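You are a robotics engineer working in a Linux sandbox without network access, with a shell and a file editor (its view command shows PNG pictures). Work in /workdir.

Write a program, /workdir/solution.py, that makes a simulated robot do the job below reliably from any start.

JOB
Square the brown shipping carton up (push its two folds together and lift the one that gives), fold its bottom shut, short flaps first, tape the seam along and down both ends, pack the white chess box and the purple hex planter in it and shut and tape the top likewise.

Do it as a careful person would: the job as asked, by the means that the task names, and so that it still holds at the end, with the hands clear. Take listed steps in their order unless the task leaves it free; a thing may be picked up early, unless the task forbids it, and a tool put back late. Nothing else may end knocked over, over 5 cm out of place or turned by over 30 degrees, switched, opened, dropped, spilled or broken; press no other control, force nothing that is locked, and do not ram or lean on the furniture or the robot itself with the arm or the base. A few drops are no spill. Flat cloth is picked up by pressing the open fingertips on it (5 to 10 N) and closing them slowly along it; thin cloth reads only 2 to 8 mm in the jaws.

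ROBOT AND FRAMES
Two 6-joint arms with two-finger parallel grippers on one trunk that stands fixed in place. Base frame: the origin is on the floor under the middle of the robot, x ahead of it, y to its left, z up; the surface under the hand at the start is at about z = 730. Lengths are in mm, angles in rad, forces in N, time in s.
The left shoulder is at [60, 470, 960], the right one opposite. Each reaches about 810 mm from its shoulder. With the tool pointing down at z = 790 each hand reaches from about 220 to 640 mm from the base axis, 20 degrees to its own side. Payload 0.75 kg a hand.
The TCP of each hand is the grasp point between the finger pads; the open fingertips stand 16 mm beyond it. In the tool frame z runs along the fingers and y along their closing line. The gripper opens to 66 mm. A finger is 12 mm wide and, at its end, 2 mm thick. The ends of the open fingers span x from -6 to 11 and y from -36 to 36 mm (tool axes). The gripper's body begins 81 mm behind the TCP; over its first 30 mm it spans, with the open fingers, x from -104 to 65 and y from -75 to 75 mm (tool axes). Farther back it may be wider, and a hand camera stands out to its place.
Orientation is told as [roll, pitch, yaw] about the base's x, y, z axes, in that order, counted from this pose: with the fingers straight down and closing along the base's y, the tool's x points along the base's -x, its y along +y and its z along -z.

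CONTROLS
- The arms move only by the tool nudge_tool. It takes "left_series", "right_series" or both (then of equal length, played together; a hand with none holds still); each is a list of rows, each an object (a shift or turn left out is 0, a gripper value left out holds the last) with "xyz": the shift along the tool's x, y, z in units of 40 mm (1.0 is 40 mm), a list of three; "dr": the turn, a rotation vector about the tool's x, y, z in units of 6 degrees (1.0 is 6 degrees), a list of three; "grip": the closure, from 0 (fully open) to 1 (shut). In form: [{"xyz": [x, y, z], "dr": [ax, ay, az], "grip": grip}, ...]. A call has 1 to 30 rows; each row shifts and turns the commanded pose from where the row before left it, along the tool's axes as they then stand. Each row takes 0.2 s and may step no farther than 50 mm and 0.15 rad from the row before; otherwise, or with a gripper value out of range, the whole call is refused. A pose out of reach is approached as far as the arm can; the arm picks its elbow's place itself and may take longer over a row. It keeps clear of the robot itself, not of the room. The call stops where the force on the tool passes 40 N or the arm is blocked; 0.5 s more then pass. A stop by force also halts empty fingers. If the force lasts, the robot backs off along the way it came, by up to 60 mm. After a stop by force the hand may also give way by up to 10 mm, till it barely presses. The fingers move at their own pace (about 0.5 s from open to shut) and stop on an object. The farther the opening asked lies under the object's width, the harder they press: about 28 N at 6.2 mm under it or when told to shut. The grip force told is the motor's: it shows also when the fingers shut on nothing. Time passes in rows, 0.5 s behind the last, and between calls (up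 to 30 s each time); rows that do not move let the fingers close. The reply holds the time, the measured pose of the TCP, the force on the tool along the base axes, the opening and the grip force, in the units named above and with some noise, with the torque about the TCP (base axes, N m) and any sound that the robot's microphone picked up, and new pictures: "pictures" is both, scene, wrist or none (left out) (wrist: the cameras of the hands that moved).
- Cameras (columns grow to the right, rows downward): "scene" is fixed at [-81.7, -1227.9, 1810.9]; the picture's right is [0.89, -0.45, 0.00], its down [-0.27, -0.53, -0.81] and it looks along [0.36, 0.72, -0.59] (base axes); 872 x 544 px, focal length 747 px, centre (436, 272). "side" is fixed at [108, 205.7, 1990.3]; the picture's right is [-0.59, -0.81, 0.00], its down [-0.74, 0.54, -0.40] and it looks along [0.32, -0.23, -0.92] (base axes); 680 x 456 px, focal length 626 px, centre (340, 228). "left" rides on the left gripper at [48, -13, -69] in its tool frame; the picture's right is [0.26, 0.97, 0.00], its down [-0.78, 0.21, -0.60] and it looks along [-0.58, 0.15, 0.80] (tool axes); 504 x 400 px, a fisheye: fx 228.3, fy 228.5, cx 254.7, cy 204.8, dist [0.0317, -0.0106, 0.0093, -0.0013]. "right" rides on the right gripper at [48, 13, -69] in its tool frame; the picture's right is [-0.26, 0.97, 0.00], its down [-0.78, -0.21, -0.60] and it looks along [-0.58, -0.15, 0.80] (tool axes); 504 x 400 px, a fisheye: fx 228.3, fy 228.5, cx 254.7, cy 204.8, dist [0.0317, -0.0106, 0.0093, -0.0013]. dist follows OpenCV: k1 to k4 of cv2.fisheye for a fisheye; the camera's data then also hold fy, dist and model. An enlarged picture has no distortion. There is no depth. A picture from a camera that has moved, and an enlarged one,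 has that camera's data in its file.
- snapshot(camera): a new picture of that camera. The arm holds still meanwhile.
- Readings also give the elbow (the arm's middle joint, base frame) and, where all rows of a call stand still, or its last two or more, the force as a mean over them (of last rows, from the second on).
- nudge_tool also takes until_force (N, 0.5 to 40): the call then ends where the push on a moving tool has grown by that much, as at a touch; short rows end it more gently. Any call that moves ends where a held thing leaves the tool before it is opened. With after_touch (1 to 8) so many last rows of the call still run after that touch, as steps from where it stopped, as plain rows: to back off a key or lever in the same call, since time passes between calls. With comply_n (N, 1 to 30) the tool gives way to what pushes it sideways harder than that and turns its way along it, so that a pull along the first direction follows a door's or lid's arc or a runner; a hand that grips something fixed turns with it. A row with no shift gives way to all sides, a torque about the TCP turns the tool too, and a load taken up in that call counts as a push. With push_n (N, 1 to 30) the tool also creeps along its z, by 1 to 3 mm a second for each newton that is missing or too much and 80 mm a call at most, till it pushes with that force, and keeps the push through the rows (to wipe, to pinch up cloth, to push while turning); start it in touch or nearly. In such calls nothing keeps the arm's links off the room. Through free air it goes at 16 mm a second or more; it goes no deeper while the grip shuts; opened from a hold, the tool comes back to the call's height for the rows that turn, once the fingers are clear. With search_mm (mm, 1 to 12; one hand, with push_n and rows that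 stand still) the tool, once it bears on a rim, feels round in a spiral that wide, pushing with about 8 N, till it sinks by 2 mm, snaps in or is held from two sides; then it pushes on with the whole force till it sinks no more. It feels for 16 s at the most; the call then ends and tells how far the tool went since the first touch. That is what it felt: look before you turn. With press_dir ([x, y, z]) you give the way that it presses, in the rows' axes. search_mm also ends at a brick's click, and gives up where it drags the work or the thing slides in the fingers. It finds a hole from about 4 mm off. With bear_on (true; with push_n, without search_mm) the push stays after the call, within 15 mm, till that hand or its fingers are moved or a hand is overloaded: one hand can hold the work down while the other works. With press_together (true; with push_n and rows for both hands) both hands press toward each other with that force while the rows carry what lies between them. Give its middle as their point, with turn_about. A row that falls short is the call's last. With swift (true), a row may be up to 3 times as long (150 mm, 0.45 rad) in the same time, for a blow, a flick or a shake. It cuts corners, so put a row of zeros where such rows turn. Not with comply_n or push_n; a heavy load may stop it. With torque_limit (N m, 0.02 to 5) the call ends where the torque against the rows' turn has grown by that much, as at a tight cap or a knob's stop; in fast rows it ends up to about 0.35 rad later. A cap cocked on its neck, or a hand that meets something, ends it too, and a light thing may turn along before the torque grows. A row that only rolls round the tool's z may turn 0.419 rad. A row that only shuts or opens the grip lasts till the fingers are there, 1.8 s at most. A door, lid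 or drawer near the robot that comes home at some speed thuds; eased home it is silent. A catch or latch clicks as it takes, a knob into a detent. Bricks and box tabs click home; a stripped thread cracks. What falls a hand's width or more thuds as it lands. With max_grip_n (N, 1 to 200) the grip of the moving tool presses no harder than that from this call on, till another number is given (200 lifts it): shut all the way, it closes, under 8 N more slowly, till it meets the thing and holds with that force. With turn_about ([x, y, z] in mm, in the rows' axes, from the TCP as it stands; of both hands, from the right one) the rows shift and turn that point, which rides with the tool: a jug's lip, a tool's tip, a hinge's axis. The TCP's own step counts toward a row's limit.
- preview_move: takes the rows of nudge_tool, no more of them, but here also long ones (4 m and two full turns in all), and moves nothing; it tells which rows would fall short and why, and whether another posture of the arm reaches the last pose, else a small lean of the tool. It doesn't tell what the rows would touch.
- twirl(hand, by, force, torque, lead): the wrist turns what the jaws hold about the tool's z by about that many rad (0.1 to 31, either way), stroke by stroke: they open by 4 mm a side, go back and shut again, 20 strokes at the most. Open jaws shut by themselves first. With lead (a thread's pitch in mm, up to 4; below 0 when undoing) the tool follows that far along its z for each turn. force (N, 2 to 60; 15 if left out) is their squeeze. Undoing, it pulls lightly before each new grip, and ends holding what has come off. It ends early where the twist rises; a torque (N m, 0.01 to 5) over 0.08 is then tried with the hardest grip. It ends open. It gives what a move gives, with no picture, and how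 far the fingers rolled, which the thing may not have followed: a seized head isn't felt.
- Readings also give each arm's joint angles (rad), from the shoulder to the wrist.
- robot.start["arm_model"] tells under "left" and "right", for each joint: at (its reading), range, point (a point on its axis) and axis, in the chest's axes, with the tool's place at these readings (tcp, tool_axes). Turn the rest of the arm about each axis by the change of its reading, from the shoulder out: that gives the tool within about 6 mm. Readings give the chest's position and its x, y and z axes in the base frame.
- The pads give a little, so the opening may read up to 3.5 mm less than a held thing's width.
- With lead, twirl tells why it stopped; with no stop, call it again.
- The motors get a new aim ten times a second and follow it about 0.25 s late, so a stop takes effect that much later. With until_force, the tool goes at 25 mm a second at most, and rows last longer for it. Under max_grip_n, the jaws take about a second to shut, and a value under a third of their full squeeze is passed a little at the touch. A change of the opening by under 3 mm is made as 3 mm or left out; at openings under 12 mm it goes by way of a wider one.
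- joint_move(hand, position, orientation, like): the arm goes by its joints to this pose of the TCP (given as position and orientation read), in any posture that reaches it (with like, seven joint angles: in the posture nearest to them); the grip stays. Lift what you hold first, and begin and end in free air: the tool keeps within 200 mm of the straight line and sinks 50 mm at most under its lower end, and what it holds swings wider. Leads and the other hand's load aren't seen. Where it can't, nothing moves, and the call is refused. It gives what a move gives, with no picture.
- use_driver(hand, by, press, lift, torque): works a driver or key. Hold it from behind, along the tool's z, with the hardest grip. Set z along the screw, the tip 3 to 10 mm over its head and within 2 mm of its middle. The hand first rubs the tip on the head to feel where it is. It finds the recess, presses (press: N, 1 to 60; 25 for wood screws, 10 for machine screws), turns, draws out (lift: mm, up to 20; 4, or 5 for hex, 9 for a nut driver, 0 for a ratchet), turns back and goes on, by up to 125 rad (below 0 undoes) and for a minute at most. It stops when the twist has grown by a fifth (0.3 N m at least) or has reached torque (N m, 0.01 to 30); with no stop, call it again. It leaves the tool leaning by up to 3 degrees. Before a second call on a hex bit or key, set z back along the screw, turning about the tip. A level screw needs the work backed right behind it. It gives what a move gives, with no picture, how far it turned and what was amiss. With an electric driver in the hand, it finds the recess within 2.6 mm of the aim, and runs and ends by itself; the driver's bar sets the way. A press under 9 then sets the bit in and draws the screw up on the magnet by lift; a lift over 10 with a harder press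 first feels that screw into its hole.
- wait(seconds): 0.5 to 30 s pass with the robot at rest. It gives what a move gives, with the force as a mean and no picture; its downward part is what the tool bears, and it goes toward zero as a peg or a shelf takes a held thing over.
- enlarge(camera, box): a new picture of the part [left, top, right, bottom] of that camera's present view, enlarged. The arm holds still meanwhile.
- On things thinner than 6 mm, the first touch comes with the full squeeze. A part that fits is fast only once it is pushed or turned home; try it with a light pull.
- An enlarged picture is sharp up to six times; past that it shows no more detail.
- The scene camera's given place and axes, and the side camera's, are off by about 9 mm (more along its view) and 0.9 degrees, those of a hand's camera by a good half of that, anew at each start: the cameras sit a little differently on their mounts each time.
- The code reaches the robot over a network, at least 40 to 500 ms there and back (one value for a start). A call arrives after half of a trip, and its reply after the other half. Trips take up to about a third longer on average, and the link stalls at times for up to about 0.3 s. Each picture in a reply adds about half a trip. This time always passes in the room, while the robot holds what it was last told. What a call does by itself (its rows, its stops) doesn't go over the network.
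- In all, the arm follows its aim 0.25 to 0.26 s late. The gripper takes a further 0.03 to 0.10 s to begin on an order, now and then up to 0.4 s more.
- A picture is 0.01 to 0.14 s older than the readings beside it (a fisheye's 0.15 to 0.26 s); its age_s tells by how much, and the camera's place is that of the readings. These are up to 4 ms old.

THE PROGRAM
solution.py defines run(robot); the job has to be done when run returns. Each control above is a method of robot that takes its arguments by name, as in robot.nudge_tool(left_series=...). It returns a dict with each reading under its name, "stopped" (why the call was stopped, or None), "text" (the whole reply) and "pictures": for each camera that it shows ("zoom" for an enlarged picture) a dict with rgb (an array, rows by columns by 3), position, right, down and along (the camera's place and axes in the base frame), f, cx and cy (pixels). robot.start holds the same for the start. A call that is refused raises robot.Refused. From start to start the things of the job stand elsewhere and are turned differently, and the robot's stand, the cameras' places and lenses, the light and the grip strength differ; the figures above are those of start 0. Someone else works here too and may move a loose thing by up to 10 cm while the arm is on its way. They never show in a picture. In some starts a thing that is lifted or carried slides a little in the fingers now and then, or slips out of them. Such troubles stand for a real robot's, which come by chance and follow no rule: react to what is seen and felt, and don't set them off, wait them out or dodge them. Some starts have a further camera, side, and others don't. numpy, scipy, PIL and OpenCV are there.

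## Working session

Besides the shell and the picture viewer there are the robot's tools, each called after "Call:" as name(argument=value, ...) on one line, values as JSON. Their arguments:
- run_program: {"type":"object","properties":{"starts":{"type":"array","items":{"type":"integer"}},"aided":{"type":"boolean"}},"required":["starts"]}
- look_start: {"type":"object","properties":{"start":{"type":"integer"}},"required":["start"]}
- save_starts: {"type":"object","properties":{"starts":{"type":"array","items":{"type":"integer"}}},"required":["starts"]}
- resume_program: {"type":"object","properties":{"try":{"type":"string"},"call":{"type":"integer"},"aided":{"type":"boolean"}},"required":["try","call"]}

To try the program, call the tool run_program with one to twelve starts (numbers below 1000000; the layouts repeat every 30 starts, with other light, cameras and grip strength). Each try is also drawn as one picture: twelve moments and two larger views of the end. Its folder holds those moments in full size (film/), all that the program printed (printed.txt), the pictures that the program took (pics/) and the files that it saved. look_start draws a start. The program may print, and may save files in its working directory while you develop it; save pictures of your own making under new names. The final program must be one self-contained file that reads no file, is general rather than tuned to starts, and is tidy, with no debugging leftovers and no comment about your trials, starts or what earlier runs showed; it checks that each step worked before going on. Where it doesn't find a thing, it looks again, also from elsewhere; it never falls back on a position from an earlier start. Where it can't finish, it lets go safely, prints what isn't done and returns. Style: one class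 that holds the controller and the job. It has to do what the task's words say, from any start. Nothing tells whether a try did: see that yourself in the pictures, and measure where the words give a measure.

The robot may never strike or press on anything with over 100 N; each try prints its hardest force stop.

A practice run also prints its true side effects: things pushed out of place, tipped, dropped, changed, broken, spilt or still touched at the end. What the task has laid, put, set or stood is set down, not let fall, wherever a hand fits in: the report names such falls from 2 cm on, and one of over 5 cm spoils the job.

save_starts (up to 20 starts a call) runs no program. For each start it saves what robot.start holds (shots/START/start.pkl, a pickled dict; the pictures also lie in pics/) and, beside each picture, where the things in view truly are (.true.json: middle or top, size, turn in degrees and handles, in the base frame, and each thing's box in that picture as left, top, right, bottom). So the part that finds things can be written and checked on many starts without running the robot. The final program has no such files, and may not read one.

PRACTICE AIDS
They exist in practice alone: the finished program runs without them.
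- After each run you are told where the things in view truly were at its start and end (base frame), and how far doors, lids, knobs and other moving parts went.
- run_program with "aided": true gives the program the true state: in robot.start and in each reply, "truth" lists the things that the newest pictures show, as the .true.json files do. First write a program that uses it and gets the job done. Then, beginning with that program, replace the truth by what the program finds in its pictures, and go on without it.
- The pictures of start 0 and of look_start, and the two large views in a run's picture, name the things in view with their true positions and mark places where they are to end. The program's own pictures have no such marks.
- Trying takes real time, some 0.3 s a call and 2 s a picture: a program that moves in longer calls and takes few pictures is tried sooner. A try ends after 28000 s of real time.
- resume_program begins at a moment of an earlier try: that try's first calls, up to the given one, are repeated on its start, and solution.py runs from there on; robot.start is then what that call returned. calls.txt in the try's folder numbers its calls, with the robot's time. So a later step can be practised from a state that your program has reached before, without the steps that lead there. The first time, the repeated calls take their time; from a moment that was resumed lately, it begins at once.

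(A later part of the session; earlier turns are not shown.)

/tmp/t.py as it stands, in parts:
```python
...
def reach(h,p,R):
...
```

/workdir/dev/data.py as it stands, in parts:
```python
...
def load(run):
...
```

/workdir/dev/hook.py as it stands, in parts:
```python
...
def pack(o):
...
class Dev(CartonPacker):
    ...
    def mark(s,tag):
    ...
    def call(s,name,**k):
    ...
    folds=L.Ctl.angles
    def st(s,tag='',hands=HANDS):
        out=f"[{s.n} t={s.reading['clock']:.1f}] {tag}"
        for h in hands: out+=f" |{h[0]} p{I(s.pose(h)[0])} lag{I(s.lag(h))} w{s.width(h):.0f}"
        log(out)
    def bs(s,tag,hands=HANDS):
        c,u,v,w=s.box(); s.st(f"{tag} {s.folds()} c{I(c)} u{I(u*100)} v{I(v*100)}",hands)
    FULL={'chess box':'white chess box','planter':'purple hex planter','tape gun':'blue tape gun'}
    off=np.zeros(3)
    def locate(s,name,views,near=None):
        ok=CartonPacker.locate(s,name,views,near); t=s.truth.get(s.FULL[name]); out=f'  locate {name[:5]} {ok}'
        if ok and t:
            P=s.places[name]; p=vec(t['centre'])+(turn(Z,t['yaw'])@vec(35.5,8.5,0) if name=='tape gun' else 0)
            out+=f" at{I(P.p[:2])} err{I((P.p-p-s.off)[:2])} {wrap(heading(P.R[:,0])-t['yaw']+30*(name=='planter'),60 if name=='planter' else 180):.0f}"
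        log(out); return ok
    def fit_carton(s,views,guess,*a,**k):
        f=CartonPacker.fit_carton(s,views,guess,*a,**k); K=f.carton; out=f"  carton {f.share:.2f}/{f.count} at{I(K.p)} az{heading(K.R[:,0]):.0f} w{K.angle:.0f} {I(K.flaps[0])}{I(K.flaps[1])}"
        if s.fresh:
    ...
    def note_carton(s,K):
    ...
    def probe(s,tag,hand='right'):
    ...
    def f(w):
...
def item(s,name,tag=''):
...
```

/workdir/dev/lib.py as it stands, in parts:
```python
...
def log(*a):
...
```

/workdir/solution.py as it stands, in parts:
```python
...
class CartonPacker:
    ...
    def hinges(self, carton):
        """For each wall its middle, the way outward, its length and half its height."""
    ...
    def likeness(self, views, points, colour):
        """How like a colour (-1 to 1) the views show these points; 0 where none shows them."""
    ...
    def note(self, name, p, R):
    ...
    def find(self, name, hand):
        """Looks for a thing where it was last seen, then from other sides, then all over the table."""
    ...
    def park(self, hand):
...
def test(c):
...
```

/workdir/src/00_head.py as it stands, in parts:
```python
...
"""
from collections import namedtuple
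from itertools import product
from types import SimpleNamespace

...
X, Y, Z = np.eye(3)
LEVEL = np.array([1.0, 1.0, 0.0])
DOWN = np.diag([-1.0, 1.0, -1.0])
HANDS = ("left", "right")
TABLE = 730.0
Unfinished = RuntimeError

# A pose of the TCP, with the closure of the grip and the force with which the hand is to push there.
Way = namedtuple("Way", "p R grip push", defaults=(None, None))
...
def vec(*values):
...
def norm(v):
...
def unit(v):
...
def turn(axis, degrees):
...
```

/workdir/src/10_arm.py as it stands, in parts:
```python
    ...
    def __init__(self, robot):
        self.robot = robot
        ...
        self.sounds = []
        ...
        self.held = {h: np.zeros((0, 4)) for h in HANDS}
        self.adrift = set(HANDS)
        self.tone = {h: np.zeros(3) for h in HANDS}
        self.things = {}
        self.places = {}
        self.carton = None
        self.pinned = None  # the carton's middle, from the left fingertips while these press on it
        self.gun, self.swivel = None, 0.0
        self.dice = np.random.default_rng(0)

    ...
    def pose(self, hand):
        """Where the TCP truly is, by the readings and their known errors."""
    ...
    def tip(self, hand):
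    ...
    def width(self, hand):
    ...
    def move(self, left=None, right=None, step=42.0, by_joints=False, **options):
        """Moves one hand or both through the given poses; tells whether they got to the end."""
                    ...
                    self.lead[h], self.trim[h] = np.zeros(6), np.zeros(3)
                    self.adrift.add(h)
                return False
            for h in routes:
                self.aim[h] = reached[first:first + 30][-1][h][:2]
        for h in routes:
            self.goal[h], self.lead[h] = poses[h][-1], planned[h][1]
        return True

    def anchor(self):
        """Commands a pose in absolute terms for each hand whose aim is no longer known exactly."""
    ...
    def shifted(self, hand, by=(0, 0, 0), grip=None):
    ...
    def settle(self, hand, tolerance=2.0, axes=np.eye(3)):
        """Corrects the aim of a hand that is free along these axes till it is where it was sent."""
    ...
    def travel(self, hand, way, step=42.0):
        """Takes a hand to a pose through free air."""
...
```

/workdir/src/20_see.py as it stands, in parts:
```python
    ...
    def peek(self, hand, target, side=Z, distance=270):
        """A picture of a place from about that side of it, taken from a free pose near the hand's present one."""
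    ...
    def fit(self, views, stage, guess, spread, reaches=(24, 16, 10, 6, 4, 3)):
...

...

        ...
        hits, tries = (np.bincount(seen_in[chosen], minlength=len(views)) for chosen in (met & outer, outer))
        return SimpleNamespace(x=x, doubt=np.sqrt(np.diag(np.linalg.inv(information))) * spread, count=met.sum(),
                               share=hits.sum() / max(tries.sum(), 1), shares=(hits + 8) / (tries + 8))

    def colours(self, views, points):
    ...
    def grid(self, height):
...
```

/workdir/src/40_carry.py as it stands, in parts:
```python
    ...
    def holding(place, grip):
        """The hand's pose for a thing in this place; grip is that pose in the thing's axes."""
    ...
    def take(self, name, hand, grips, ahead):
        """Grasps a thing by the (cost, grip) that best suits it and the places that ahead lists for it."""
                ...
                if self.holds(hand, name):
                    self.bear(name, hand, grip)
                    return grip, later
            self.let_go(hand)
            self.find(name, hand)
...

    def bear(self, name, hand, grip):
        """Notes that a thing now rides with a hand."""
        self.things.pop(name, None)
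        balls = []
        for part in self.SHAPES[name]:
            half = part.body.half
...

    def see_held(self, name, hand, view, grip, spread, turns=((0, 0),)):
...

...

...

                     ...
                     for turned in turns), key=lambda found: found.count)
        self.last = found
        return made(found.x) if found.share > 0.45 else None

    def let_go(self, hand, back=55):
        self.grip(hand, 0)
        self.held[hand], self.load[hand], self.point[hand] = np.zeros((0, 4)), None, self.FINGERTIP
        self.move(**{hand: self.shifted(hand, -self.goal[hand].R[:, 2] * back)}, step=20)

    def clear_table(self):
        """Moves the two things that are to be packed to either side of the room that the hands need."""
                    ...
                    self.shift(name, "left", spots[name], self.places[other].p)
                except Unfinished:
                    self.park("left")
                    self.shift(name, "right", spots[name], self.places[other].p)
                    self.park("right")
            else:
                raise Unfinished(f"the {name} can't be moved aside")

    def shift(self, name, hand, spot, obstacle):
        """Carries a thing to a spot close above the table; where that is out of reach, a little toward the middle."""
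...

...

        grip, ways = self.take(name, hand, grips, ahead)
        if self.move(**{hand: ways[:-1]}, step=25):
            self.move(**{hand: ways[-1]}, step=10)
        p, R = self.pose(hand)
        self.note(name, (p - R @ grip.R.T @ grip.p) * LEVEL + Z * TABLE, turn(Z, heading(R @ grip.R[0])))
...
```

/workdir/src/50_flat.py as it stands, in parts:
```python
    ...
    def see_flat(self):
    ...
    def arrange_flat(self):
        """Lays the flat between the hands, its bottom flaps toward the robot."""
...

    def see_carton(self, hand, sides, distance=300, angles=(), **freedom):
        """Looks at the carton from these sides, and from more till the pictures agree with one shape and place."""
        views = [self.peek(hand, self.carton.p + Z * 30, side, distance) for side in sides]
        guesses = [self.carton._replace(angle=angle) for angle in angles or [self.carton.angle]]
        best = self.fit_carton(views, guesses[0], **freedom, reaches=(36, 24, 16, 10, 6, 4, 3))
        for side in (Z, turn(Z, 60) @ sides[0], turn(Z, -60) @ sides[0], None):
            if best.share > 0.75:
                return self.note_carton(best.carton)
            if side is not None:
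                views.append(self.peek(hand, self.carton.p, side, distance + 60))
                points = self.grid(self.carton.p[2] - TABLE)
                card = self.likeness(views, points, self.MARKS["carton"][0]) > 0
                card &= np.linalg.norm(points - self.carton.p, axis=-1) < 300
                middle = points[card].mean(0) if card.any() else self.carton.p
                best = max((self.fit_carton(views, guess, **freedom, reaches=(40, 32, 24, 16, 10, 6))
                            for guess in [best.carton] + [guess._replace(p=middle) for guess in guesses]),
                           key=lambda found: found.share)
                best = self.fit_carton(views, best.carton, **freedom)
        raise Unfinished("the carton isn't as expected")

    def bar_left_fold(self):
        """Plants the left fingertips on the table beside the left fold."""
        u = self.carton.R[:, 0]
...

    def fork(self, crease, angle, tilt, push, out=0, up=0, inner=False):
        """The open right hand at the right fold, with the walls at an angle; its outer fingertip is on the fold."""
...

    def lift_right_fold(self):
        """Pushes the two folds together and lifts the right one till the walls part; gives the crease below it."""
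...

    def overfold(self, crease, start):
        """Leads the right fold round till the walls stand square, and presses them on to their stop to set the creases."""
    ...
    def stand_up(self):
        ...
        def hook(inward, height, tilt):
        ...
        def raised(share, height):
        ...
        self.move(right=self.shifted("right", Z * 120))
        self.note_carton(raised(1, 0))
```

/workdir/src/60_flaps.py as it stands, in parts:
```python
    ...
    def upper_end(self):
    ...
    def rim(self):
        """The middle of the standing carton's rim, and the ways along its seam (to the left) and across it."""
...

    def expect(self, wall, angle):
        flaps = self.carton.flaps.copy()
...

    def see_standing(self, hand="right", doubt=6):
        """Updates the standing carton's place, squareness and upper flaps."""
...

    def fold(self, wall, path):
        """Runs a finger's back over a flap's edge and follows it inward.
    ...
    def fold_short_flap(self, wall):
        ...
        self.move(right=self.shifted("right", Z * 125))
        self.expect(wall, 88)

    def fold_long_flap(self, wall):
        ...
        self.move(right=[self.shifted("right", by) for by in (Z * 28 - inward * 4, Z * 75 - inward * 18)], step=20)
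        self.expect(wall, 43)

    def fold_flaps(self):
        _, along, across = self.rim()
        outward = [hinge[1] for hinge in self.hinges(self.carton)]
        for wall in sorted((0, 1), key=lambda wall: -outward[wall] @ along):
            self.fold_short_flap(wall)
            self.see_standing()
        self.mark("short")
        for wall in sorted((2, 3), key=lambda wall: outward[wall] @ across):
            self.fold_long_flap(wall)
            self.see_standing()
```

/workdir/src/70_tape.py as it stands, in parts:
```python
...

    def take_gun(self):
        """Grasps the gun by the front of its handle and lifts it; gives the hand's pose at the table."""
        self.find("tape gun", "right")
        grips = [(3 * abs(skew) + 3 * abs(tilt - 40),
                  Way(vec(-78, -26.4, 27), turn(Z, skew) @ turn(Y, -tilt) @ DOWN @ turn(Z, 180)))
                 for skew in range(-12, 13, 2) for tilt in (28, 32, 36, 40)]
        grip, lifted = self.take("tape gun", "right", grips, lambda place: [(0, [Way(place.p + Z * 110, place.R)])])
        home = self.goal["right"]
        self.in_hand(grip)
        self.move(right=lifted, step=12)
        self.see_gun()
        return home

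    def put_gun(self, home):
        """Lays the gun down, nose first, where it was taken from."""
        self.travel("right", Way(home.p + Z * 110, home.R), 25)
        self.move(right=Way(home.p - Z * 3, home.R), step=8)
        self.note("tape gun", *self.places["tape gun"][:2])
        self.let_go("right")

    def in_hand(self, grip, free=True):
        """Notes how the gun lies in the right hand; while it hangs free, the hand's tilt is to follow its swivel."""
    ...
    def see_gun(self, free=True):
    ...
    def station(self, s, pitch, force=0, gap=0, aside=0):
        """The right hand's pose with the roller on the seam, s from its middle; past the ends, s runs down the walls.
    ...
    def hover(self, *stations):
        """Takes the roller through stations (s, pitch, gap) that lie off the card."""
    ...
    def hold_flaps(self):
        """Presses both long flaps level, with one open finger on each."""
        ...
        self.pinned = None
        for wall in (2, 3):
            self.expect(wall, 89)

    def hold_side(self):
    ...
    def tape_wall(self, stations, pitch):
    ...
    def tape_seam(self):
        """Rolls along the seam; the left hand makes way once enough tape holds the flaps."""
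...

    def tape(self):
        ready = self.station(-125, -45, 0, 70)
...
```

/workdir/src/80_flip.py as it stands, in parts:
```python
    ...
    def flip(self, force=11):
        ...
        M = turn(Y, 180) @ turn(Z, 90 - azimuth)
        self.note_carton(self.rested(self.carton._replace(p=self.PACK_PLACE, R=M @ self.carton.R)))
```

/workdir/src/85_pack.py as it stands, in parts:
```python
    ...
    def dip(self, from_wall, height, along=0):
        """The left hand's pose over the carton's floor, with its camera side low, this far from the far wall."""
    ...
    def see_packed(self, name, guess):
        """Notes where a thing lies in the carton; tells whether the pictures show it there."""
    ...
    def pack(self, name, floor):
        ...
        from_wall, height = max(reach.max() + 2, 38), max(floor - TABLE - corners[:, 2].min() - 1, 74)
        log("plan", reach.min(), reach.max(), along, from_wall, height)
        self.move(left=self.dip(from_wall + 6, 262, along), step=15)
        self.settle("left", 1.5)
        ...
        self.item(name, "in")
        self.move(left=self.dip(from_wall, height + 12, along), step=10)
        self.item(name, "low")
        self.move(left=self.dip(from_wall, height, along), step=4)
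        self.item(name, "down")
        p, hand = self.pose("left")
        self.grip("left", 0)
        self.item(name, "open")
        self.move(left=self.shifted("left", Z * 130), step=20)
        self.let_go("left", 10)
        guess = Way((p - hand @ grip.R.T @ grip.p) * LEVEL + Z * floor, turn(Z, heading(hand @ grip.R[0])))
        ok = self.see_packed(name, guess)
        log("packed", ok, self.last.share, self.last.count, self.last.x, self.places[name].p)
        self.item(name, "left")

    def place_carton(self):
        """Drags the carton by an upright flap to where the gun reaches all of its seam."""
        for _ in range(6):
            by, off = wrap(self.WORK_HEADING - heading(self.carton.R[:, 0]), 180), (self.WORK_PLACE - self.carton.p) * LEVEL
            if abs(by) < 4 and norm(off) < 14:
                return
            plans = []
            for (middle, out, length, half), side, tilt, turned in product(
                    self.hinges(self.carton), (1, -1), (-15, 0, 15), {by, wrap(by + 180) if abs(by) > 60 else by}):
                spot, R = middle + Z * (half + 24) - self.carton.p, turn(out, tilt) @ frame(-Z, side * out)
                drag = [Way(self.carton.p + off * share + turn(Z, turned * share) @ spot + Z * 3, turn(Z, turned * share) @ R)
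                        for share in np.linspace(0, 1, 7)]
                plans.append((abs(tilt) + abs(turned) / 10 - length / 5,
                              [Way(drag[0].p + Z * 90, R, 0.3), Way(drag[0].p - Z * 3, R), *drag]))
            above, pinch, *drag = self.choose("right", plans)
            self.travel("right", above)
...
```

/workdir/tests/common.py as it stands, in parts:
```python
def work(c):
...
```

```bash
cd /workdir; python - <<'E'
def sub(p,*pairs):
    s=open(p).read()
    for a,b in zip(pairs[::2],pairs[1::2]):
        assert a in s,(p,a[:60]); s=s.replace(a,b)
    open(p,'w').write(s)
def between(p,a,b,new):
    s=open(p).read(); i=s.index(a); j=s.index(b,i) if b else len(s); open(p,'w').write(s[:i]+new+s[j:])
open('dev/ed.py','w').write('''def sub(p,*pairs):
    s=open(p).read()
    for a,b in zip(pairs[::2],pairs[1::2]):
        assert a in s,(p,a[:60]); s=s.replace(a,b)
    open(p,'w').write(s)
def between(p,a,b,new):
    s=open(p).read(); i=s.index(a); j=s.index(b,i) if b else len(s); open(p,'w').write(s[:i]+new+s[j:])
''')

sub('src/00_head.py','Unfinished = RuntimeError\n','Unfinished, Slipped = RuntimeError, InterruptedError\n')
sub('src/10_arm.py','''        self.adrift = set(HANDS)
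''','''        self.carried = {h: None for h in HANDS}
        self.adrift = set(HANDS)
''','''        self.gun, self.swivel = None, 0.0
''','''        self.gun, self.swivel, self.gun_home = None, 0.0, None
''','''                    self.adrift.add(h)
                return False
''','''                    self.adrift.add(h)
                self.call("wait", seconds=1)
                self.check_hands()
                return False
''','''            self.goal[h], self.lead[h] = poses[h][-1], planned[h][1]
        return True
''','''            self.goal[h], self.lead[h] = poses[h][-1], planned[h][1]
        self.check_hands()
        return True
''')
sub('src/20_see.py','''count=met.sum(),
''','''count=met.sum(),
                               score=2 * met.sum() - len(met),
''')
sub('src/40_carry.py','''        self.things.pop(name, None)
''','''        self.things.pop(name, None)
        self.carried[hand] = name
''','''    def let_go(self, hand, back=55):
        self.grip(hand, 0)
        self.held[hand], self.load[hand], self.point[hand] = np.zeros((0, 4)), None, self.FINGERTIP
''','''    def emptied(self, hand):
        self.carried[hand], self.held[hand], self.load[hand], self.point[hand] = None, np.zeros((0, 4)), None, self.FINGERTIP

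    def check_hands(self):
        """Raises Slipped where the fingers have shut on the thing that they were carrying."""
        for hand, name in self.carried.items():
            if name and self.width(hand) < self.HOLDS[name][0] - 12:
                self.note(name, self.pose(hand)[0] * LEVEL + Z * TABLE, self.places[name].R)
                self.emptied(hand)
                log("SLIP", name, self.pose(hand)[0], self.reading["clock"])
                raise Slipped(f"the {name} has slipped out of the {hand} hand")

    def let_go(self, hand, back=55):
        self.emptied(hand)
        self.grip(hand, 0)
''','''                except Unfinished:
                    self.park("left")
                    self.shift(name, "right", spots[name], self.places[other].p)
                    self.park("right")
''','''                except Unfinished:
                    self.park("left")
                    self.shift(name, "right", spots[name], self.places[other].p)
                    self.park("right")
''','''        if self.move(**{hand: ways[:-1]}, step=25):
            self.move(**{hand: ways[-1]}, step=10)
''','''        with suppress(Slipped):
            if self.move(**{hand: ways[:-1]}, step=25):
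                self.move(**{hand: ways[-1]}, step=10)
''')
sub('src/00_head.py','from collections import namedtuple\n','from collections import namedtuple\nfrom contextlib import suppress\n')

between('src/50_flat.py','    def see_carton','    def bar_left_fold','''    def see_carton(self, hand, sides, distance=300, angles=(), **freedom):
        """Looks at the carton from these sides, and from more till the pictures agree with one shape and place."""
        views = [self.peek(hand, self.carton.p + Z * 30, side, distance) for side in sides]
        guesses = [self.carton._replace(angle=angle) for angle in angles or [self.carton.angle]]
        best = self.fit_carton(views, guesses[0], **freedom, reaches=(36, 24, 16, 10, 6, 4, 3))
        for side in (Z, turn(Z, 60) @ sides[0], turn(Z, -60) @ sides[0], None):
            if best.share > 0.7:
                self.note_carton(best.carton)
                return views
            if side is not None:
                views.append(self.peek(hand, self.carton.p, side, distance + 60))
                points = self.grid(self.carton.p[2] - TABLE)
                card = self.likeness(views, points, self.MARKS["carton"][0]) > 0
                card &= np.linalg.norm(points - self.carton.p, axis=-1) < 300
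                middle = points[card].mean(0) if card.any() else self.carton.p
                best = max((self.fit_carton(views, guess, **freedom, reaches=(40, 32, 24, 16, 10, 6))
                            for guess in [best.carton, *guesses, *(guess._replace(p=middle) for guess in guesses)]),
                           key=lambda found: found.share)
                best = self.fit_carton(views, best.carton, **freedom)
        raise Unfinished("the carton isn't as expected")

''')
between('src/50_flat.py','    def lift_right_fold','    def overfold','''    # For each try at opening the flat: how high above the table the right finger meets the fold, and its push.
    OPENINGS = ((8.5, 8), (7.3, 9), (9.6, 9), (8.5, 11), (6.3, 10), (10.6, 10), (7.5, 12), (9.5, 12))

    def lift_right_fold(self):
        """Pushes the two folds together and lifts the right one till the walls part; gives the crease below it."""
        u, start, planted = self.carton.R[:, 0], self.carton.angle, self.goal["left"]
        up, lifted = -4 if start < 10 else -8, np.clip(start + 15, 32, 87)

        def crease():
            middle = self.carton.p * LEVEL + Z * (TABLE + self.PLY)
            return middle + u * ((self.tip("left") - middle) @ u + self.LENGTH + 3)

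        def edge():
            p, R = self.pose("right")
            return p + R @ vec(2.5, -33, 16)

        def bracing(force):
            return planted._replace(push=planted.push + u * force * 0.6)

        self.travel("right", self.fork(crease(), start, 22, None, 32, 30))
        for height, force in self.OPENINGS if start < 10 else ((None, 2),):
            for _ in range(3):
                self.move(left=planted, right=self.fork(crease(), start, 22, None, 28, up), step=10)
                self.settle("right", 0.8)
                self.move(left=[planted, bracing(force)], step=6,
                          right=[self.fork(crease(), start, 22, push, out, up) for push, out in ((None, 4), (-u * force, -6))])
                miss = edge()[2] - TABLE - height if height else 0
                self.probe(f"pushed {up:.1f} z{edge()[2]-TABLE:.1f}")
                if abs(miss) < 1.2:
                    break
                up = np.clip(up - 0.7 * miss, -8, 2)
            before = norm(edge() - self.tip("left"))
            self.move(right=[self.fork(crease(), start + (lifted - start) * share, 22, -u * force * (1 - share ** 2 / 2), 0, up)
                             for share in (0.25, 0.5, 0.75, 1)], left=bracing(force / 2), step=5)
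            shortened = before - norm(edge() - self.tip("left"))
            self.probe(f"lifted {shortened:.1f}")
            if start >= 10 or 6 < shortened < 22:
                self.move(left=planted)
                return crease(), lifted
            if shortened < 14:
                self.move(right=[self.fork(crease(), angle, 22, None, out) for angle, out in ((16, 7), (4, 4), (3, 28))], step=12)
            else:
                self.move(right=self.fork(crease(), start, 22, None, 28, 30))
        raise Unfinished("the flat carton doesn't open")

''')
sub('src/50_flat.py','''        self.note_carton(raised(1, 0))
''','''        self.note_carton(raised(1, 0))
        self.see_standing()
''')

between('src/60_flaps.py','    def see_standing','    def fold(self','''    def see_standing(self, hand="right", walls=()):
        """Updates the standing carton's place and squareness, and measures how far the flaps on these walls are folded."""
        near = unit((self.SHOULDER[hand] - self.carton.p) * LEVEL)
        views = self.see_carton(hand, [Z + 0.7 * turn(Z, bearing) @ near for bearing in (-40, 50)], 290, angle=2)
        for wall in walls:
            guesses = [self.folded(wall, angle) for angle in (5, 25, 45, 65, 88)]
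            doubt = 0.01 + 8 * (guesses[0].flaps != guesses[1].flaps)
            found = [self.fit_carton(views, guess, flaps=doubt, reaches=(10, 6, 4, 3)) for guess in guesses]
            log("   flap", wall, [(round(f.carton.flaps[self.upper_end(), wall]), int(f.score)) for f in found])
            self.note_carton(max(found, key=lambda found: found.score).carton)
        return self.carton.flaps[self.upper_end()]

''')
between('src/60_flaps.py','    def expect','    def see_standing','''    def folded(self, walls, angle):
        """The carton with the upper flaps on these walls at an angle."""
        flaps = self.carton.flaps.copy()
        flaps[self.upper_end(), walls] = angle
        return self.carton._replace(flaps=flaps)

''')
sub('src/60_flaps.py','self.expect(wall, 88)','self.note_carton(self.folded(wall, 88))','self.expect(wall, 43)','self.note_carton(self.folded(wall, 43))')
between('src/60_flaps.py','    def fold_flaps',None,'''    def fold_flaps(self):
        """Folds the short flaps level, then the long ones as far as they stay."""
        _, along, across = self.rim()
        outward = [hinge[1] for hinge in self.hinges(self.carton)]
        order = sorted((0, 1), key=lambda wall: -outward[wall] @ along) + sorted((2, 3), key=lambda wall: outward[wall] @ across)
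        for wall in order:
            fold, enough = (self.fold_short_flap, 72) if wall < 2 else (self.fold_long_flap, 34)
            for _ in range(5):
                if self.carton.flaps[self.upper_end(), wall] > enough:
                    break
                fold(wall)
                self.see_standing("right", [wall])
            else:
                raise Unfinished("a flap doesn't stay folded")
''')

between('src/70_tape.py','    def take_gun','    def in_hand','''    def take_gun(self):
        """Grasps the gun by the front of its handle and lifts it; gives the hand's pose for laying it back."""
        self.find("tape gun", "right")
        grips = [(3 * abs(skew) + 3 * abs(tilt - 40),
                  Way(vec(-78, -26.4, 27), turn(Z, skew) @ turn(Y, -tilt) @ DOWN @ turn(Z, 180)))
                 for skew in range(-12, 13, 2) for tilt in (28, 32, 36, 40)]
        grip, lifted = self.take("tape gun", "right", grips, lambda place: [(0, [Way(place.p + Z * 110, place.R)])])
        self.gun_home = self.gun_home or self.places["tape gun"]
        self.in_hand(grip)
        self.move(right=lifted, step=12)
        self.see_gun()
        return self.holding(self.gun_home, grip)

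    def put_gun(self, home):
        """Lays the gun down, nose first, where it was found."""
        self.travel("right", Way(home.p + Z * 110, home.R), 25)
        self.move(right=Way(home.p - Z * 3, home.R), step=8)
        self.note("tape gun", *self.gun_home[:2])
        self.let_go("right")

''')
sub('src/70_tape.py','''        for wall in (2, 3):
            self.expect(wall, 89)
''','''        self.note_carton(self.folded([2, 3], 88))
''')
between('src/70_tape.py','    def tape(self)',None,'''    def run_tape(self, done):
        """Tapes up one end, along the seam and down the other end, and cuts the tape; done lists what is stuck."""
        ready = self.station(-125, -45, 0, 70)
        _, along, across = self.rim()
        self.travel("right", Way(ready.p + Z * 10 - across * 120, turn(along, 35) @ ready.R), 25)
        self.see_gun()
        self.hover((-125, -45, 60))
        if "first end" not in done:
            self.tape_wall(np.arange(-156, -109, 9), -55)
            done.append("first end")
            self.hover((-115, -55, 8))
        self.hover((-109, -45, 22), (-108, -25, 22), (-98, 10, 22))
        if "seam" not in done:
            self.tape_seam()
            done.append("seam")
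        self.hover((90, 10, 22), (108, 40, 22), (109, 55, 22))
        s = self.tape_wall(np.arange(121, 167, 9), 62)
        done.append("last end")
        for pitch in (50, 42, 36, 30, 24):
            if not any("snap" in sound for sound in self.sounds):
                self.move(right=self.station(s, pitch, 2.5), step=8)
        self.hover((s, 35, 25), (109, 35, 40), (100, 25, 70))

    def tape(self):
        """Does the taping and lays the gun back; where it slips out of the hand, takes it up again."""
        done = []
        for _ in range(5):
            with suppress(Slipped):
                home = self.take_gun()
                self.mark("gun")
                if "last end" not in done:
                    self.run_tape(done)
                return self.put_gun(home)
        raise Unfinished("the tape gun keeps slipping")

    def seal(self):
        """Shuts and tapes the end of the carton that is up."""
        for _ in range(4):
            self.fold_flaps()
            self.mark("folded")
            self.park("right")
            self.see_standing("left")
            self.hold_flaps()
            if self.see_standing("right", [2, 3])[2:].min() > 72:
                self.tape()
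            self.move(left=[self.shifted("left", Z * z) for z in (10, 80)], step=20)
            self.note_carton(self.folded([2, 3], 88))
            if self.see_standing("left", [2, 3])[2:].min() > 72:
                return self.note_carton(self.folded([0, 1, 2, 3], 90))
            self.park("left")
        raise Unfinished("the flaps don't stay shut")
''')
sub('src/80_flip.py','''R=M @ self.carton.R)))
''','''R=M @ self.carton.R)))
        self.park("right")
        self.see_standing("left")
''')
sub('src/85_pack.py','''        self.grip("left", 0)
        self.item(name, "open")
''','''        self.emptied("left")
        self.grip("left", 0)
        self.item(name, "open")
''','''        self.let_go("left", 10)
''','','''        self.move(left=self.dip(from_wall, height + 12, along), step=10)
''','''        self.move(left=self.dip(from_wall, height + 12, along), step=10)
        self.settle("left", 2.5, Z[None])
''','''        ok = self.see_packed(name, guess)
        log("packed", ok, self.last.share, self.last.count, self.last.x, self.places[name].p)
        self.item(name, "left")
''','''        self.item(name, "left")
        if not self.see_packed(name, guess):
            raise Unfinished(f"the {name} isn't where it was put")

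    def pack_things(self):
        """Lays the chess box across the carton's floor and stands the planter on it."""
        for name, floor in (("chess box", TABLE + 4), ("planter", TABLE + 42)):
            for _ in range(4):
                with suppress(Slipped):
                    self.pack(name, floor)
                    break
            else:
                raise Unfinished(f"the {name} keeps slipping")
            self.mark(name)
        self.park("left")
        self.see_standing()
''','''            self.last = found
''','''            log("packed", found.share, found.count, found.x)
''','''        log("plan", reach.min(), reach.max(), along, from_wall, height)
''','')
open('src/90_job.py','w').write('''
    # ------------------------------------------------------------------ the job

    def lay_out(self):
        self.clear_table()
        self.travel("left", Way(vec(400, 150, 920), DOWN))
        self.see_flat()
        self.arrange_flat()

    def withdraw(self):
        """Sets down what the hands still hold, and takes them away from the work."""
        for hand in ("right", "left"):
            with suppress(Unfinished, Slipped, self.robot.Refused):
                name = self.carried[hand]
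                if name:
                    place = self.gun_home if name == "tape gun" else self.places[name]
                    way = self.holding(place, self.grasps[name])
                    self.travel(hand, Way(way.p + Z * 110, way.R), 25)
                    self.move(**{hand: way}, step=8)
                self.let_go(hand)
            with suppress(Unfinished, Slipped, self.robot.Refused):
                self.park(hand)

    def run(self):
        steps = (("finding the things", self.take_stock), ("laying the flat out", self.lay_out),
                 ("squaring the carton", self.square), ("standing it up", self.stand_up),
                 ("shutting and taping its bottom", self.seal), ("turning it over", self.flip),
                 ("packing it", self.pack_things), ("turning it to the gun", self.place_carton),
                 ("shutting and taping its top", self.seal))
        for index, (name, step) in enumerate(steps):
            if index < self.first: continue
            try:
                step()
            except (Unfinished, Slipped, self.robot.Refused) as trouble:
                log(traceback.format_exc()[-500:], getattr(self, "lastfit", ""))
                print(f"Not done: {', '.join(name for name, _ in steps[index:])} ({trouble}).")
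                return self.withdraw()
            self.mark(f"step{index}")
        for hand in HANDS:
            self.park(hand)
        print("The carton is packed, shut and taped.")
''')
sub('src/40_carry.py','''                    self.bear(name, hand, grip)
''','''                    self.bear(name, hand, grip)
                    self.grasps[name] = grip
''')
sub('src/10_arm.py','''        self.places = {}
''','''        self.places, self.grasps = {}, {}
''')
sub('dev/hook.py',"    off=np.zeros(3)\n","    off=np.zeros(3); first=0\n")
E
cat > tools/build <<'E'
#!/bin/bash
# build [test.py]: the final program, or with the development hook and a test
cd /workdir
if [ -n "$1" ]; then cat $(ls src/*.py | grep -v 99_) dev/hook.py "$1" > solution.py
else cat src/*.py | grep -vE '^\s*(self\.(probe|mark|roller|item)\(|log\(|self\.last = |if index < self\.first)' > solution.py; fi
python3 -c "import ast;ast.parse(open('solution.py').read())" && wc -l solution.py
E
grep -n "expect" src/*.py; printf 'def test(c):\n    c.run()\n' > tests/all.py; tools/build; python -m pyflakes solution.py 2>&1 | head; tools/build tests/all.py
```

```text
src/50_flat.py:71:        raise Unfinished("the carton isn't as expected")
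1697 solution.py
python3.13: No module named pyflakes
1839 solution.py
```

Call:
run_program(starts=[0,3,7,11,19,29], aided=true)

```text
start 0: the program ran to its end; ended at 736 s after 579 calls; force stops 1, the hardest at 40 N; side effects: none; picture: runs/086_start0/film.png
truly, at the start (base frame, mm): white chess box middle [529.0, 107.0, 749.0], turned -51.0 degrees; brown shipping carton inside top [405.0, -76.0, 803.0], turned -123.0 degrees; purple hex planter middle [491.0, 216.0, 751.0], turned -12.0 degrees; brown shipping carton back bottom flap middle [294.0, -171.0, 741.0], turned to 0.0 degrees (shut 90.0, open 0.0); brown shipping carton front bottom flap middle [370.0, -53.0, 732.0], turned to 0.0 degrees (shut 90.0, open 0.0); brown shipping carton left bottom flap middle [393.0, -26.0, 738.0], turned to 0.0 degrees (shut 90.0, open 0.0); brown shipping carton back wall middle [366.0, -218.0, 741.0], turned to 178.0 degrees (shut 90.0, open 0.0); brown shipping carton right bottom flap middle [278.0, -202.0, 734.0], turned to -0.0 degrees (shut 90.0, open 0.0); brown shipping carton left wall middle [462.0, -71.0, 738.0], turned to 2.0 degrees (shut 90.0, open 0.0); brown shipping carton right wall middle [347.0, -247.0, 734.0], turned to 2.0 degrees (shut 90.0, open 0.0); brown shipping carton back top flap middle [439.0, -265.0, 741.0], turned to 0.0 degrees (shut 90.0, open 0.0); brown shipping carton front top flap middle [515.0, -148.0, 732.0], turned to 0.0 degrees (shut 90.0, open 0.0); brown shipping carton left top flap middle [531.0, -116.0, 738.0], turned to 0.0 degrees (shut 90.0, open 0.0); brown shipping carton right top flap middle [416.0, -292.0, 734.0], turned to -0.0 degrees (shut 90.0, open 0.0)
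truly, at the end (base frame, mm): brown shipping carton middle [340.0, -183.0, 851.0], turned -38.0 degrees; white chess box middle [508.0, 203.0, 749.0], turned -89.0 degrees; brown shipping carton inside top [385.0, -126.0, 896.0], turned -38.0 degrees; purple hex planter middle [292.0, 197.0, 751.0], turned -10.0 degrees; brown shipping carton front bottom flap middle [362.0, -155.0, 904.0], turned to 87.4 degrees (shut 90.0, open 0.0); brown shipping carton right bottom flap middle [444.0, -171.0, 898.0], turned to 89.6 degrees (shut 90.0, open 0.0); brown shipping carton right wall middle [471.0, -194.0, 851.0], turned to 87.2 degrees (shut 90.0, open 0.0); brown shipping carton back bottom flap middle [412.0, -102.0, 904.0], turned to 86.9 degrees (shut 90.0, open 0.0); brown shipping carton front top flap middle [341.0, -182.0, 765.0], turned to 0.9 degrees (shut 90.0, open 0.0); brown shipping carton left bottom flap middle [330.0, -85.0, 897.0], turned to 91.6 degrees (shut 90.0, open 0.0); brown shipping carton right top flap middle [471.0, -194.0, 769.0], turned to 0.0 degrees (shut 90.0, open 0.0); blue tape gun middle [637.0, -485.0, 759.0], turned 9.0 degrees
truly, parts that move: brown shipping carton back bottom flap turns from 90 (shut) to 0 (open) degrees: 0 at the start, -3.2 to 90.5 on the way, 86.9 at the end; brown shipping carton front bottom flap turns from 90 (shut) to 0 (open) degrees: 0 at the start, -0.7 to 87.5 on the way, 87.4 at the end; brown shipping carton left bottom flap turns from 90 (shut) to 0 (open) degrees: 0 at the start, 0 to 172 on the way, 91.6 at the end; brown shipping carton back wall turns from 90 (shut) to 0 (open) degrees: 178 at the start, 45 to 178 on the way, 92.8 at the end; brown shipping carton right bottom flap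 turns from 90 (shut) to 0 (open) degrees: -0 at the start, -0 to 172 on the way, 89.6 at the end; brown shipping carton left wall turns from 90 (shut) to 0 (open) degrees: 2 at the start, 2 to 135 on the way, 87.2 at the end; brown shipping carton right wall turns from 90 (shut) to 0 (open) degrees: 2 at the start, 2 to 135 on the way, 87.2 at the end; brown shipping carton back top flap turns from 90 (shut) to 0 (open) degrees: 0 at the start, -2.3 to 6.5 on the way, 1.4 at the end
Not done: shutting and taping its bottom, turning it over, packing it, turning it to the gun, shutting and taping its top (the tape doesn't stick on an end wall).

start 3: the program ran to its end; ended at 204 s after 98 calls; force stops 0; side effects: none; picture: runs/086_start3/film.png
truly, at the start (base frame, mm): brown shipping carton middle [564.0, -242.0, 732.0], turned -107.0 degrees; white chess box middle [612.0, 74.0, 749.0], turned -179.0 degrees; brown shipping carton inside top [521.0, -229.0, 803.0], turned -107.0 degrees; purple hex planter middle [599.0, 181.0, 751.0], turned 30.0 degrees; brown shipping carton back bottom flap middle [440.0, -351.0, 741.0], turned to 0.0 degrees (shut 90.0, open 0.0); brown shipping carton front bottom flap middle [482.0, -217.0, 732.0], turned to 0.0 degrees (shut 90.0, open 0.0); brown shipping carton back wall middle [523.0, -376.0, 741.0], turned to 178.0 degrees (shut 90.0, open 0.0); brown shipping carton left bottom flap middle [496.0, -185.0, 738.0], turned to 0.0 degrees (shut 90.0, open 0.0); brown shipping carton left wall middle [574.0, -209.0, 738.0], turned to 2.0 degrees (shut 90.0, open 0.0); brown shipping carton back top flap middle [605.0, -402.0, 741.0], turned to 0.0 degrees (shut 90.0, open 0.0); brown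 shipping carton front top flap middle [647.0, -268.0, 732.0], turned to 0.0 degrees (shut 90.0, open 0.0); brown shipping carton left top flap middle [653.0, -233.0, 738.0], turned to 0.0 degrees (shut 90.0, open 0.0)
truly, at the end (base frame, mm): brown shipping carton middle [564.0, -242.0, 732.0], turned -107.0 degrees; white chess box middle [612.0, 74.0, 749.0], turned -179.0 degrees; brown shipping carton inside top [521.0, -229.0, 803.0], turned -107.0 degrees; purple hex planter middle [599.0, 181.0, 751.0], turned 30.0 degrees; brown shipping carton back bottom flap middle [440.0, -351.0, 741.0], turned to 0.0 degrees (shut 90.0, open 0.0); brown shipping carton back wall middle [523.0, -376.0, 741.0], turned to 178.0 degrees (shut 90.0, open 0.0); brown shipping carton back top flap middle [605.0, -402.0, 741.0], turned to 0.0 degrees (shut 90.0, open 0.0); brown shipping carton front bottom flap middle [482.0, -217.0, 732.0], turned to 0.0 degrees (shut 90.0, open 0.0)
truly, parts that move: brown shipping carton back bottom flap turns from 90 (shut) to 0 (open) degrees: 0 at the start, 0 to 0 on the way, 0 at the end; brown shipping carton front bottom flap turns from 90 (shut) to 0 (open) degrees: 0 at the start, 0 to 0 on the way, 0 at the end; brown shipping carton back wall turns from 90 (shut) to 0 (open) degrees: 178 at the start, 178 to 178 on the way, 178 at the end; brown shipping carton left bottom flap turns from 90 (shut) to 0 (open) degrees: 0 at the start, 0 to 0 on the way, 0 at the end; brown shipping carton left wall turns from 90 (shut) to 0 (open) degrees: 2 at the start, 2 to 2 on the way, 2 at the end; brown shipping carton back top flap turns from 90 (shut) to 0 (open) degrees: 0 at the start, 0 to 0 on the way, 0 at the end; brown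 shipping carton front top flap turns from 90 (shut) to 0 (open) degrees: 0 at the start, 0 to 0 on the way, 0 at the end; brown shipping carton left top flap turns from 90 (shut) to 0 (open) degrees: 0 at the start, 0 to 0 on the way, 0 at the end
Not done: finding the things, laying the flat out, squaring the carton, standing it up, shutting and taping its bottom, turning it over, packing it, turning it to the gun, shutting and taping its top (the chess box isn't to be seen).

start 7: the program ran to its end; ended at 208 s after 98 calls; force stops 0; side effects: none; picture: runs/086_start7/film.png
truly, at the start (base frame, mm): brown shipping carton middle [487.0, -220.0, 732.0], turned -91.0 degrees; white chess box middle [558.0, 61.0, 749.0], turned 53.0 degrees; brown shipping carton inside top [443.0, -219.0, 803.0], turned -91.0 degrees; purple hex planter middle [562.0, 281.0, 751.0], turned 47.0 degrees; brown shipping carton back bottom flap middle [399.0, -358.0, 741.0], turned to 0.0 degrees (shut 90.0, open 0.0); brown shipping carton back wall middle [485.0, -360.0, 741.0], turned to 178.0 degrees (shut 90.0, open 0.0); brown shipping carton right bottom flap middle [402.0, -393.0, 734.0], turned to -0.0 degrees (shut 90.0, open 0.0); brown shipping carton right wall middle [484.0, -395.0, 734.0], turned to 2.0 degrees (shut 90.0, open 0.0); brown shipping carton front bottom flap middle [401.0, -218.0, 732.0], turned to 0.0 degrees (shut 90.0, open 0.0); brown shipping carton left bottom flap middle [406.0, -183.0, 738.0], turned to 0.0 degrees (shut 90.0, open 0.0); brown shipping carton left wall middle [488.0, -185.0, 738.0], turned to 2.0 degrees (shut 90.0, open 0.0); brown shipping carton back top flap middle [571.0, -361.0, 741.0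], turned to 0.0 degrees (shut 90.0, open 0.0); brown shipping carton right top flap middle [567.0, -396.0, 734.0], turned to -0.0 degrees (shut 90.0, open 0.0); brown shipping carton front top flap middle [574.0, -221.0, 732.0], turned to 0.0 degrees (shut 90.0, open 0.0); brown shipping carton left top flap middle [570.0, -186.0, 738.0], turned to 0.0 degrees (shut 90.0, open 0.0)
truly, at the end (base frame, mm): brown shipping carton middle [487.0, -220.0, 732.0], turned -91.0 degrees; white chess box middle [558.0, 61.0, 749.0], turned 53.0 degrees; brown shipping carton inside top [443.0, -219.0, 803.0], turned -91.0 degrees; purple hex planter middle [562.0, 281.0, 751.0], turned 47.0 degrees; brown shipping carton right bottom flap middle [402.0, -393.0, 734.0], turned to -0.0 degrees (shut 90.0, open 0.0); brown shipping carton back bottom flap middle [399.0, -358.0, 741.0], turned to 0.0 degrees (shut 90.0, open 0.0); brown shipping carton right wall middle [484.0, -395.0, 734.0], turned to 2.0 degrees (shut 90.0, open 0.0); brown shipping carton back wall middle [485.0, -360.0, 741.0], turned to 178.0 degrees (shut 90.0, open 0.0); brown shipping carton right top flap middle [567.0, -396.0, 734.0], turned to -0.0 degrees (shut 90.0, open 0.0); brown shipping carton back top flap middle [571.0, -361.0, 741.0], turned to 0.0 degrees (shut 90.0, open 0.0); brown shipping carton front bottom flap middle [401.0, -218.0, 732.0], turned to 0.0 degrees (shut 90.0, open 0.0); brown shipping carton left bottom flap middle [406.0, -183.0, 738.0], turned to 0.0 degrees (shut 90.0, open 0.0)
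truly, parts that move: brown shipping carton back bottom flap turns from 90 (shut) to 0 (open) degrees: 0 at the start, 0 to 0 on the way, 0 at the end; brown shipping carton back wall turns from 90 (shut) to 0 (open) degrees: 178 at the start, 178 to 178 on the way, 178 at the end; brown shipping carton right bottom flap turns from 90 (shut) to 0 (open) degrees: -0 at the start, -0 to -0 on the way, -0 at the end; brown shipping carton right wall turns from 90 (shut) to 0 (open) degrees: 2 at the start, 2 to 2 on the way, 2 at the end; brown shipping carton front bottom flap turns from 90 (shut) to 0 (open) degrees: 0 at the start, 0 to 0 on the way, 0 at the end; brown shipping carton left bottom flap turns from 90 (shut) to 0 (open) degrees: 0 at the start, 0 to 0 on the way, 0 at the end; brown shipping carton left wall turns from 90 (shut) to 0 (open) degrees: 2 at the start, 2 to 2 on the way, 2 at the end; brown shipping carton back top flap turns from 90 (shut) to 0 (open) degrees: 0 at the start, 0 to 0 on the way, 0 at the end
Not done: finding the things, laying the flat out, squaring the carton, standing it up, shutting and taping its bottom, turning it over, packing it, turning it to the gun, shutting and taping its top (the chess box isn't to be seen).

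start 11: the program ran to its end; ended at 786 s after 512 calls; force stops 0; side effects: none; picture: runs/086_start11/film.png
truly, at the start (base frame, mm): brown shipping carton middle [410.0, -267.0, 732.0], turned -69.0 degrees; white chess box middle [517.0, -56.0, 749.0], turned -80.0 degrees; brown shipping carton inside top [369.0, -283.0, 803.0], turned -69.0 degrees; purple hex planter middle [445.0, 80.0, 751.0], turned 142.0 degrees; brown shipping carton back bottom flap middle [379.0, -428.0, 741.0], turned to 0.0 degrees (shut 90.0, open 0.0); brown shipping carton back wall middle [460.0, -398.0, 741.0], turned to 178.0 degrees (shut 90.0, open 0.0); brown shipping carton front bottom flap middle [329.0, -298.0, 732.0], turned to 0.0 degrees (shut 90.0, open 0.0); brown shipping carton left bottom flap middle [321.0, -263.0, 738.0], turned to 0.0 degrees (shut 90.0, open 0.0); brown shipping carton left wall middle [398.0, -234.0, 738.0], turned to 2.0 degrees (shut 90.0, open 0.0); brown shipping carton back top flap middle [540.0, -368.0, 741.0], turned to 0.0 degrees (shut 90.0, open 0.0); brown shipping carton front top flap middle [491.0, -237.0, 732.0], turned to 0.0 degrees (shut 90.0, open 0.0); brown shipping carton left top flap middle [475.0, -205.0, 738.0], turned to 0.0 degrees (shut 90.0, open 0.0); blue tape gun middle [571.0, -665.0, 759.0], turned -22.0 degrees
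truly, at the end (base frame, mm): brown shipping carton middle [438.0, -44.0, 782.0], turned -130.0 degrees; white chess box middle [388.0, -5.0, 753.0], turned -38.0 degrees; brown shipping carton inside top [383.0, 2.0, 738.0], turned -130.0 degrees; purple hex planter middle [310.0, 184.0, 751.0], turned 144.0 degrees; brown shipping carton right top flap middle [313.0, -83.0, 865.0], turned to -0.0 degrees (shut 90.0, open 0.0); blue tape gun middle [572.0, -662.0, 759.0], turned -14.0 degrees; brown shipping carton left top flap middle [449.0, 82.0, 865.0], turned to 0.0 degrees (shut 90.0, open 0.0)
truly, parts that move: brown shipping carton back bottom flap turns from 90 (shut) to 0 (open) degrees: 0 at the start, -1.4 to 90.7 on the way, 90.4 at the end; brown shipping carton back wall turns from 90 (shut) to 0 (open) degrees: 178 at the start, 45 to 178 on the way, 92.6 at the end; brown shipping carton front bottom flap turns from 90 (shut) to 0 (open) degrees: 0 at the start, 0 to 90.2 on the way, 90 at the end; brown shipping carton left bottom flap turns from 90 (shut) to 0 (open) degrees: 0 at the start, 0 to 172 on the way, 92.4 at the end; brown shipping carton left wall turns from 90 (shut) to 0 (open) degrees: 2 at the start, 2 to 135 on the way, 87.4 at the end; brown shipping carton back top flap turns from 90 (shut) to 0 (open) degrees: 0 at the start, -2.4 to 6.4 on the way, 0.3 at the end; brown shipping carton front top flap turns from 90 (shut) to 0 (open) degrees: 0 at the start, -4.5 to 4.9 on the way, -0.2 at the end; brown shipping carton left top flap turns from 90 (shut) to 0 (open) degrees: 0 at the start, 0 to 0 on the way, 0 at the end
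Not done: packing it, turning it to the gun, shutting and taping its top (the planter can't be grasped).

start 19: the program ran to its end; ended at 814 s after 594 calls; force stops 0; side effects: none; picture: runs/086_start19/film.png
truly, at the start (base frame, mm): brown shipping carton middle [385.0, -188.0, 732.0], turned 0.0 degrees; white chess box middle [486.0, 56.0, 749.0], turned 53.0 degrees; brown shipping carton inside top [385.0, -232.0, 803.0], turned 0.0 degrees; purple hex planter middle [463.0, 232.0, 751.0], turned -137.0 degrees; brown shipping carton left bottom flap middle [350.0, -270.0, 738.0], turned to 0.0 degrees (shut 90.0, open 0.0); brown shipping carton front bottom flap middle [385.0, -274.0, 732.0], turned to 0.0 degrees (shut 90.0, open 0.0); brown shipping carton left wall middle [350.0, -188.0, 738.0], turned to 2.0 degrees (shut 90.0, open 0.0); brown shipping carton back bottom flap middle [525.0, -274.0, 741.0], turned to 0.0 degrees (shut 90.0, open 0.0); brown shipping carton back wall middle [525.0, -188.0, 741.0], turned to 178.0 degrees (shut 90.0, open 0.0); brown shipping carton left top flap middle [349.0, -106.0, 738.0], turned to 0.0 degrees (shut 90.0, open 0.0); brown shipping carton front top flap middle [385.0, -102.0, 732.0], turned to 0.0 degrees (shut 90.0, open 0.0); brown shipping carton back top flap middle [524.0, -101.0, 741.0], turned to 0.0 degrees (shut 90.0, open 0.0); blue tape gun middle [610.0, -497.0, 759.0], turned 0.0 degrees; carton leaflet middle [781.0, -201.0, 863.0], turned -87.0 degrees
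truly, at the end (base frame, mm): brown shipping carton middle [443.0, -43.0, 782.0], turned -129.0 degrees; white chess box middle [517.0, 196.0, 749.0], turned 90.0 degrees; purple hex planter middle [295.0, 194.0, 751.0], turned -138.0 degrees; blue tape gun middle [610.0, -488.0, 759.0], turned 6.0 degrees; brown shipping carton right top flap middle [319.0, -84.0, 865.0], turned to 0.1 degrees (shut 90.0, open 0.0); brown shipping carton left top flap middle [452.0, 83.0, 865.0], turned to 0.1 degrees (shut 90.0, open 0.0)
truly, parts that move: brown shipping carton left bottom flap turns from 90 (shut) to 0 (open) degrees: 0 at the start, 0 to 172 on the way, 90.7 at the end; brown shipping carton front bottom flap turns from 90 (shut) to 0 (open) degrees: 0 at the start, -1 to 90.3 on the way, 90 at the end; brown shipping carton left wall turns from 90 (shut) to 0 (open) degrees: 2 at the start, 2 to 135 on the way, 87.4 at the end; brown shipping carton back bottom flap turns from 90 (shut) to 0 (open) degrees: 0 at the start, -2.3 to 90.6 on the way, 90.4 at the end; brown shipping carton back wall turns from 90 (shut) to 0 (open) degrees: 178 at the start, 45 to 178 on the way, 92.6 at the end; brown shipping carton left top flap turns from 90 (shut) to 0 (open) degrees: 0 at the start, 0 to 0.5 on the way, 0.1 at the end; brown shipping carton front top flap turns from 90 (shut) to 0 (open) degrees: 0 at the start, -4.1 to 5.6 on the way, 0.1 at the end; brown shipping carton back top flap turns from 90 (shut) to 0 (open) degrees: 0 at the start, -2.6 to 8.4 on the way, 0.2 at the end
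Not done: packing it, turning it to the gun, shutting and taping its top (the chess box can't be grasped).

start 29: the program ran to its end; ended at 1087 s after 746 calls; force stops 0; side effects: none; picture: runs/086_start29/film.png
truly, at the start (base frame, mm): white chess box middle [481.0, 171.0, 749.0], turned 139.0 degrees; brown shipping carton inside top [384.0, -79.0, 803.0], turned -98.0 degrees; purple hex planter middle [409.0, 283.0, 751.0], turned 148.0 degrees; brown shipping carton left bottom flap middle [351.0, -39.0, 738.0], turned to 0.0 degrees (shut 90.0, open 0.0); brown shipping carton front bottom flap middle [342.0, -73.0, 732.0], turned to 0.0 degrees (shut 90.0, open 0.0); brown shipping carton back bottom flap middle [323.0, -212.0, 741.0], turned to 0.0 degrees (shut 90.0, open 0.0); brown shipping carton left wall middle [433.0, -50.0, 738.0], turned to 2.0 degrees (shut 90.0, open 0.0); brown shipping carton right bottom flap middle [322.0, -247.0, 734.0], turned to -0.0 degrees (shut 90.0, open 0.0); brown shipping carton back wall middle [409.0, -223.0, 741.0], turned to 178.0 degrees (shut 90.0, open 0.0); brown shipping carton right wall middle [404.0, -258.0, 734.0], turned to 2.0 degrees (shut 90.0, open 0.0); brown shipping carton left top flap middle [514.0, -61.0, 738.0], turned to 0.0 degrees (shut 90.0, open 0.0); brown shipping carton front top flap middle [513.0, -97.0, 732.0], turned to 0.0 degrees (shut 90.0, open 0.0); brown shipping carton back top flap middle [494.0, -235.0, 741.0], turned to 0.0 degrees (shut 90.0, open 0.0); brown shipping carton right top flap middle [486.0, -270.0, 734.0], turned to -0.0 degrees (shut 90.0, open 0.0)
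truly, at the end (base frame, mm): brown shipping carton middle [412.0, -77.0, 782.0], turned -44.0 degrees; white chess box middle [368.0, -123.0, 752.0], turned -135.0 degrees; brown shipping carton inside top [362.0, -128.0, 738.0], turned -44.0 degrees; purple hex planter middle [390.0, -96.0, 793.0], turned -44.0 degrees; brown shipping carton right top flap middle [415.0, -181.0, 826.0], turned to 95.1 degrees (shut 90.0, open 0.0); brown shipping carton back top flap middle [342.0, -159.0, 833.0], turned to 89.8 degrees (shut 90.0, open 0.0); brown shipping carton back wall middle [317.0, -185.0, 782.0], turned to 92.8 degrees (shut 90.0, open 0.0); brown shipping carton right wall middle [442.0, -205.0, 782.0], turned to 87.2 degrees (shut 90.0, open 0.0); blue tape gun middle [598.0, -484.0, 759.0], turned 5.0 degrees; brown shipping carton front top flap middle [387.0, -102.0, 833.0], turned to 90.6 degrees (shut 90.0, open 0.0); brown shipping carton back bottom flap middle [342.0, -159.0, 732.0], turned to 90.0 degrees (shut 90.0, open 0.0)
truly, parts that move: brown shipping carton left bottom flap turns from 90 (shut) to 0 (open) degrees: 0 at the start, 0 to 172 on the way, 92.4 at the end; brown shipping carton front bottom flap turns from 90 (shut) to 0 (open) degrees: 0 at the start, -0.8 to 90.5 on the way, 90 at the end; brown shipping carton back bottom flap turns from 90 (shut) to 0 (open) degrees: 0 at the start, -2.4 to 91 on the way, 90 at the end; brown shipping carton left wall turns from 90 (shut) to 0 (open) degrees: 2 at the start, 2 to 135 on the way, 87.2 at the end; brown shipping carton right bottom flap turns from 90 (shut) to 0 (open) degrees: -0 at the start, -0.1 to 172 on the way, 92.4 at the end; brown shipping carton back wall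 turns from 90 (shut) to 0 (open) degrees: 178 at the start, 45 to 178 on the way, 92.8 at the end; brown shipping carton right wall turns from 90 (shut) to 0 (open) degrees: 2 at the start, 2 to 135 on the way, 87.2 at the end; brown shipping carton left top flap turns from 90 (shut) to 0 (open) degrees: 0 at the start, 0 to 172 on the way, 98.5 at the end
The carton is packed, shut and taped.
```

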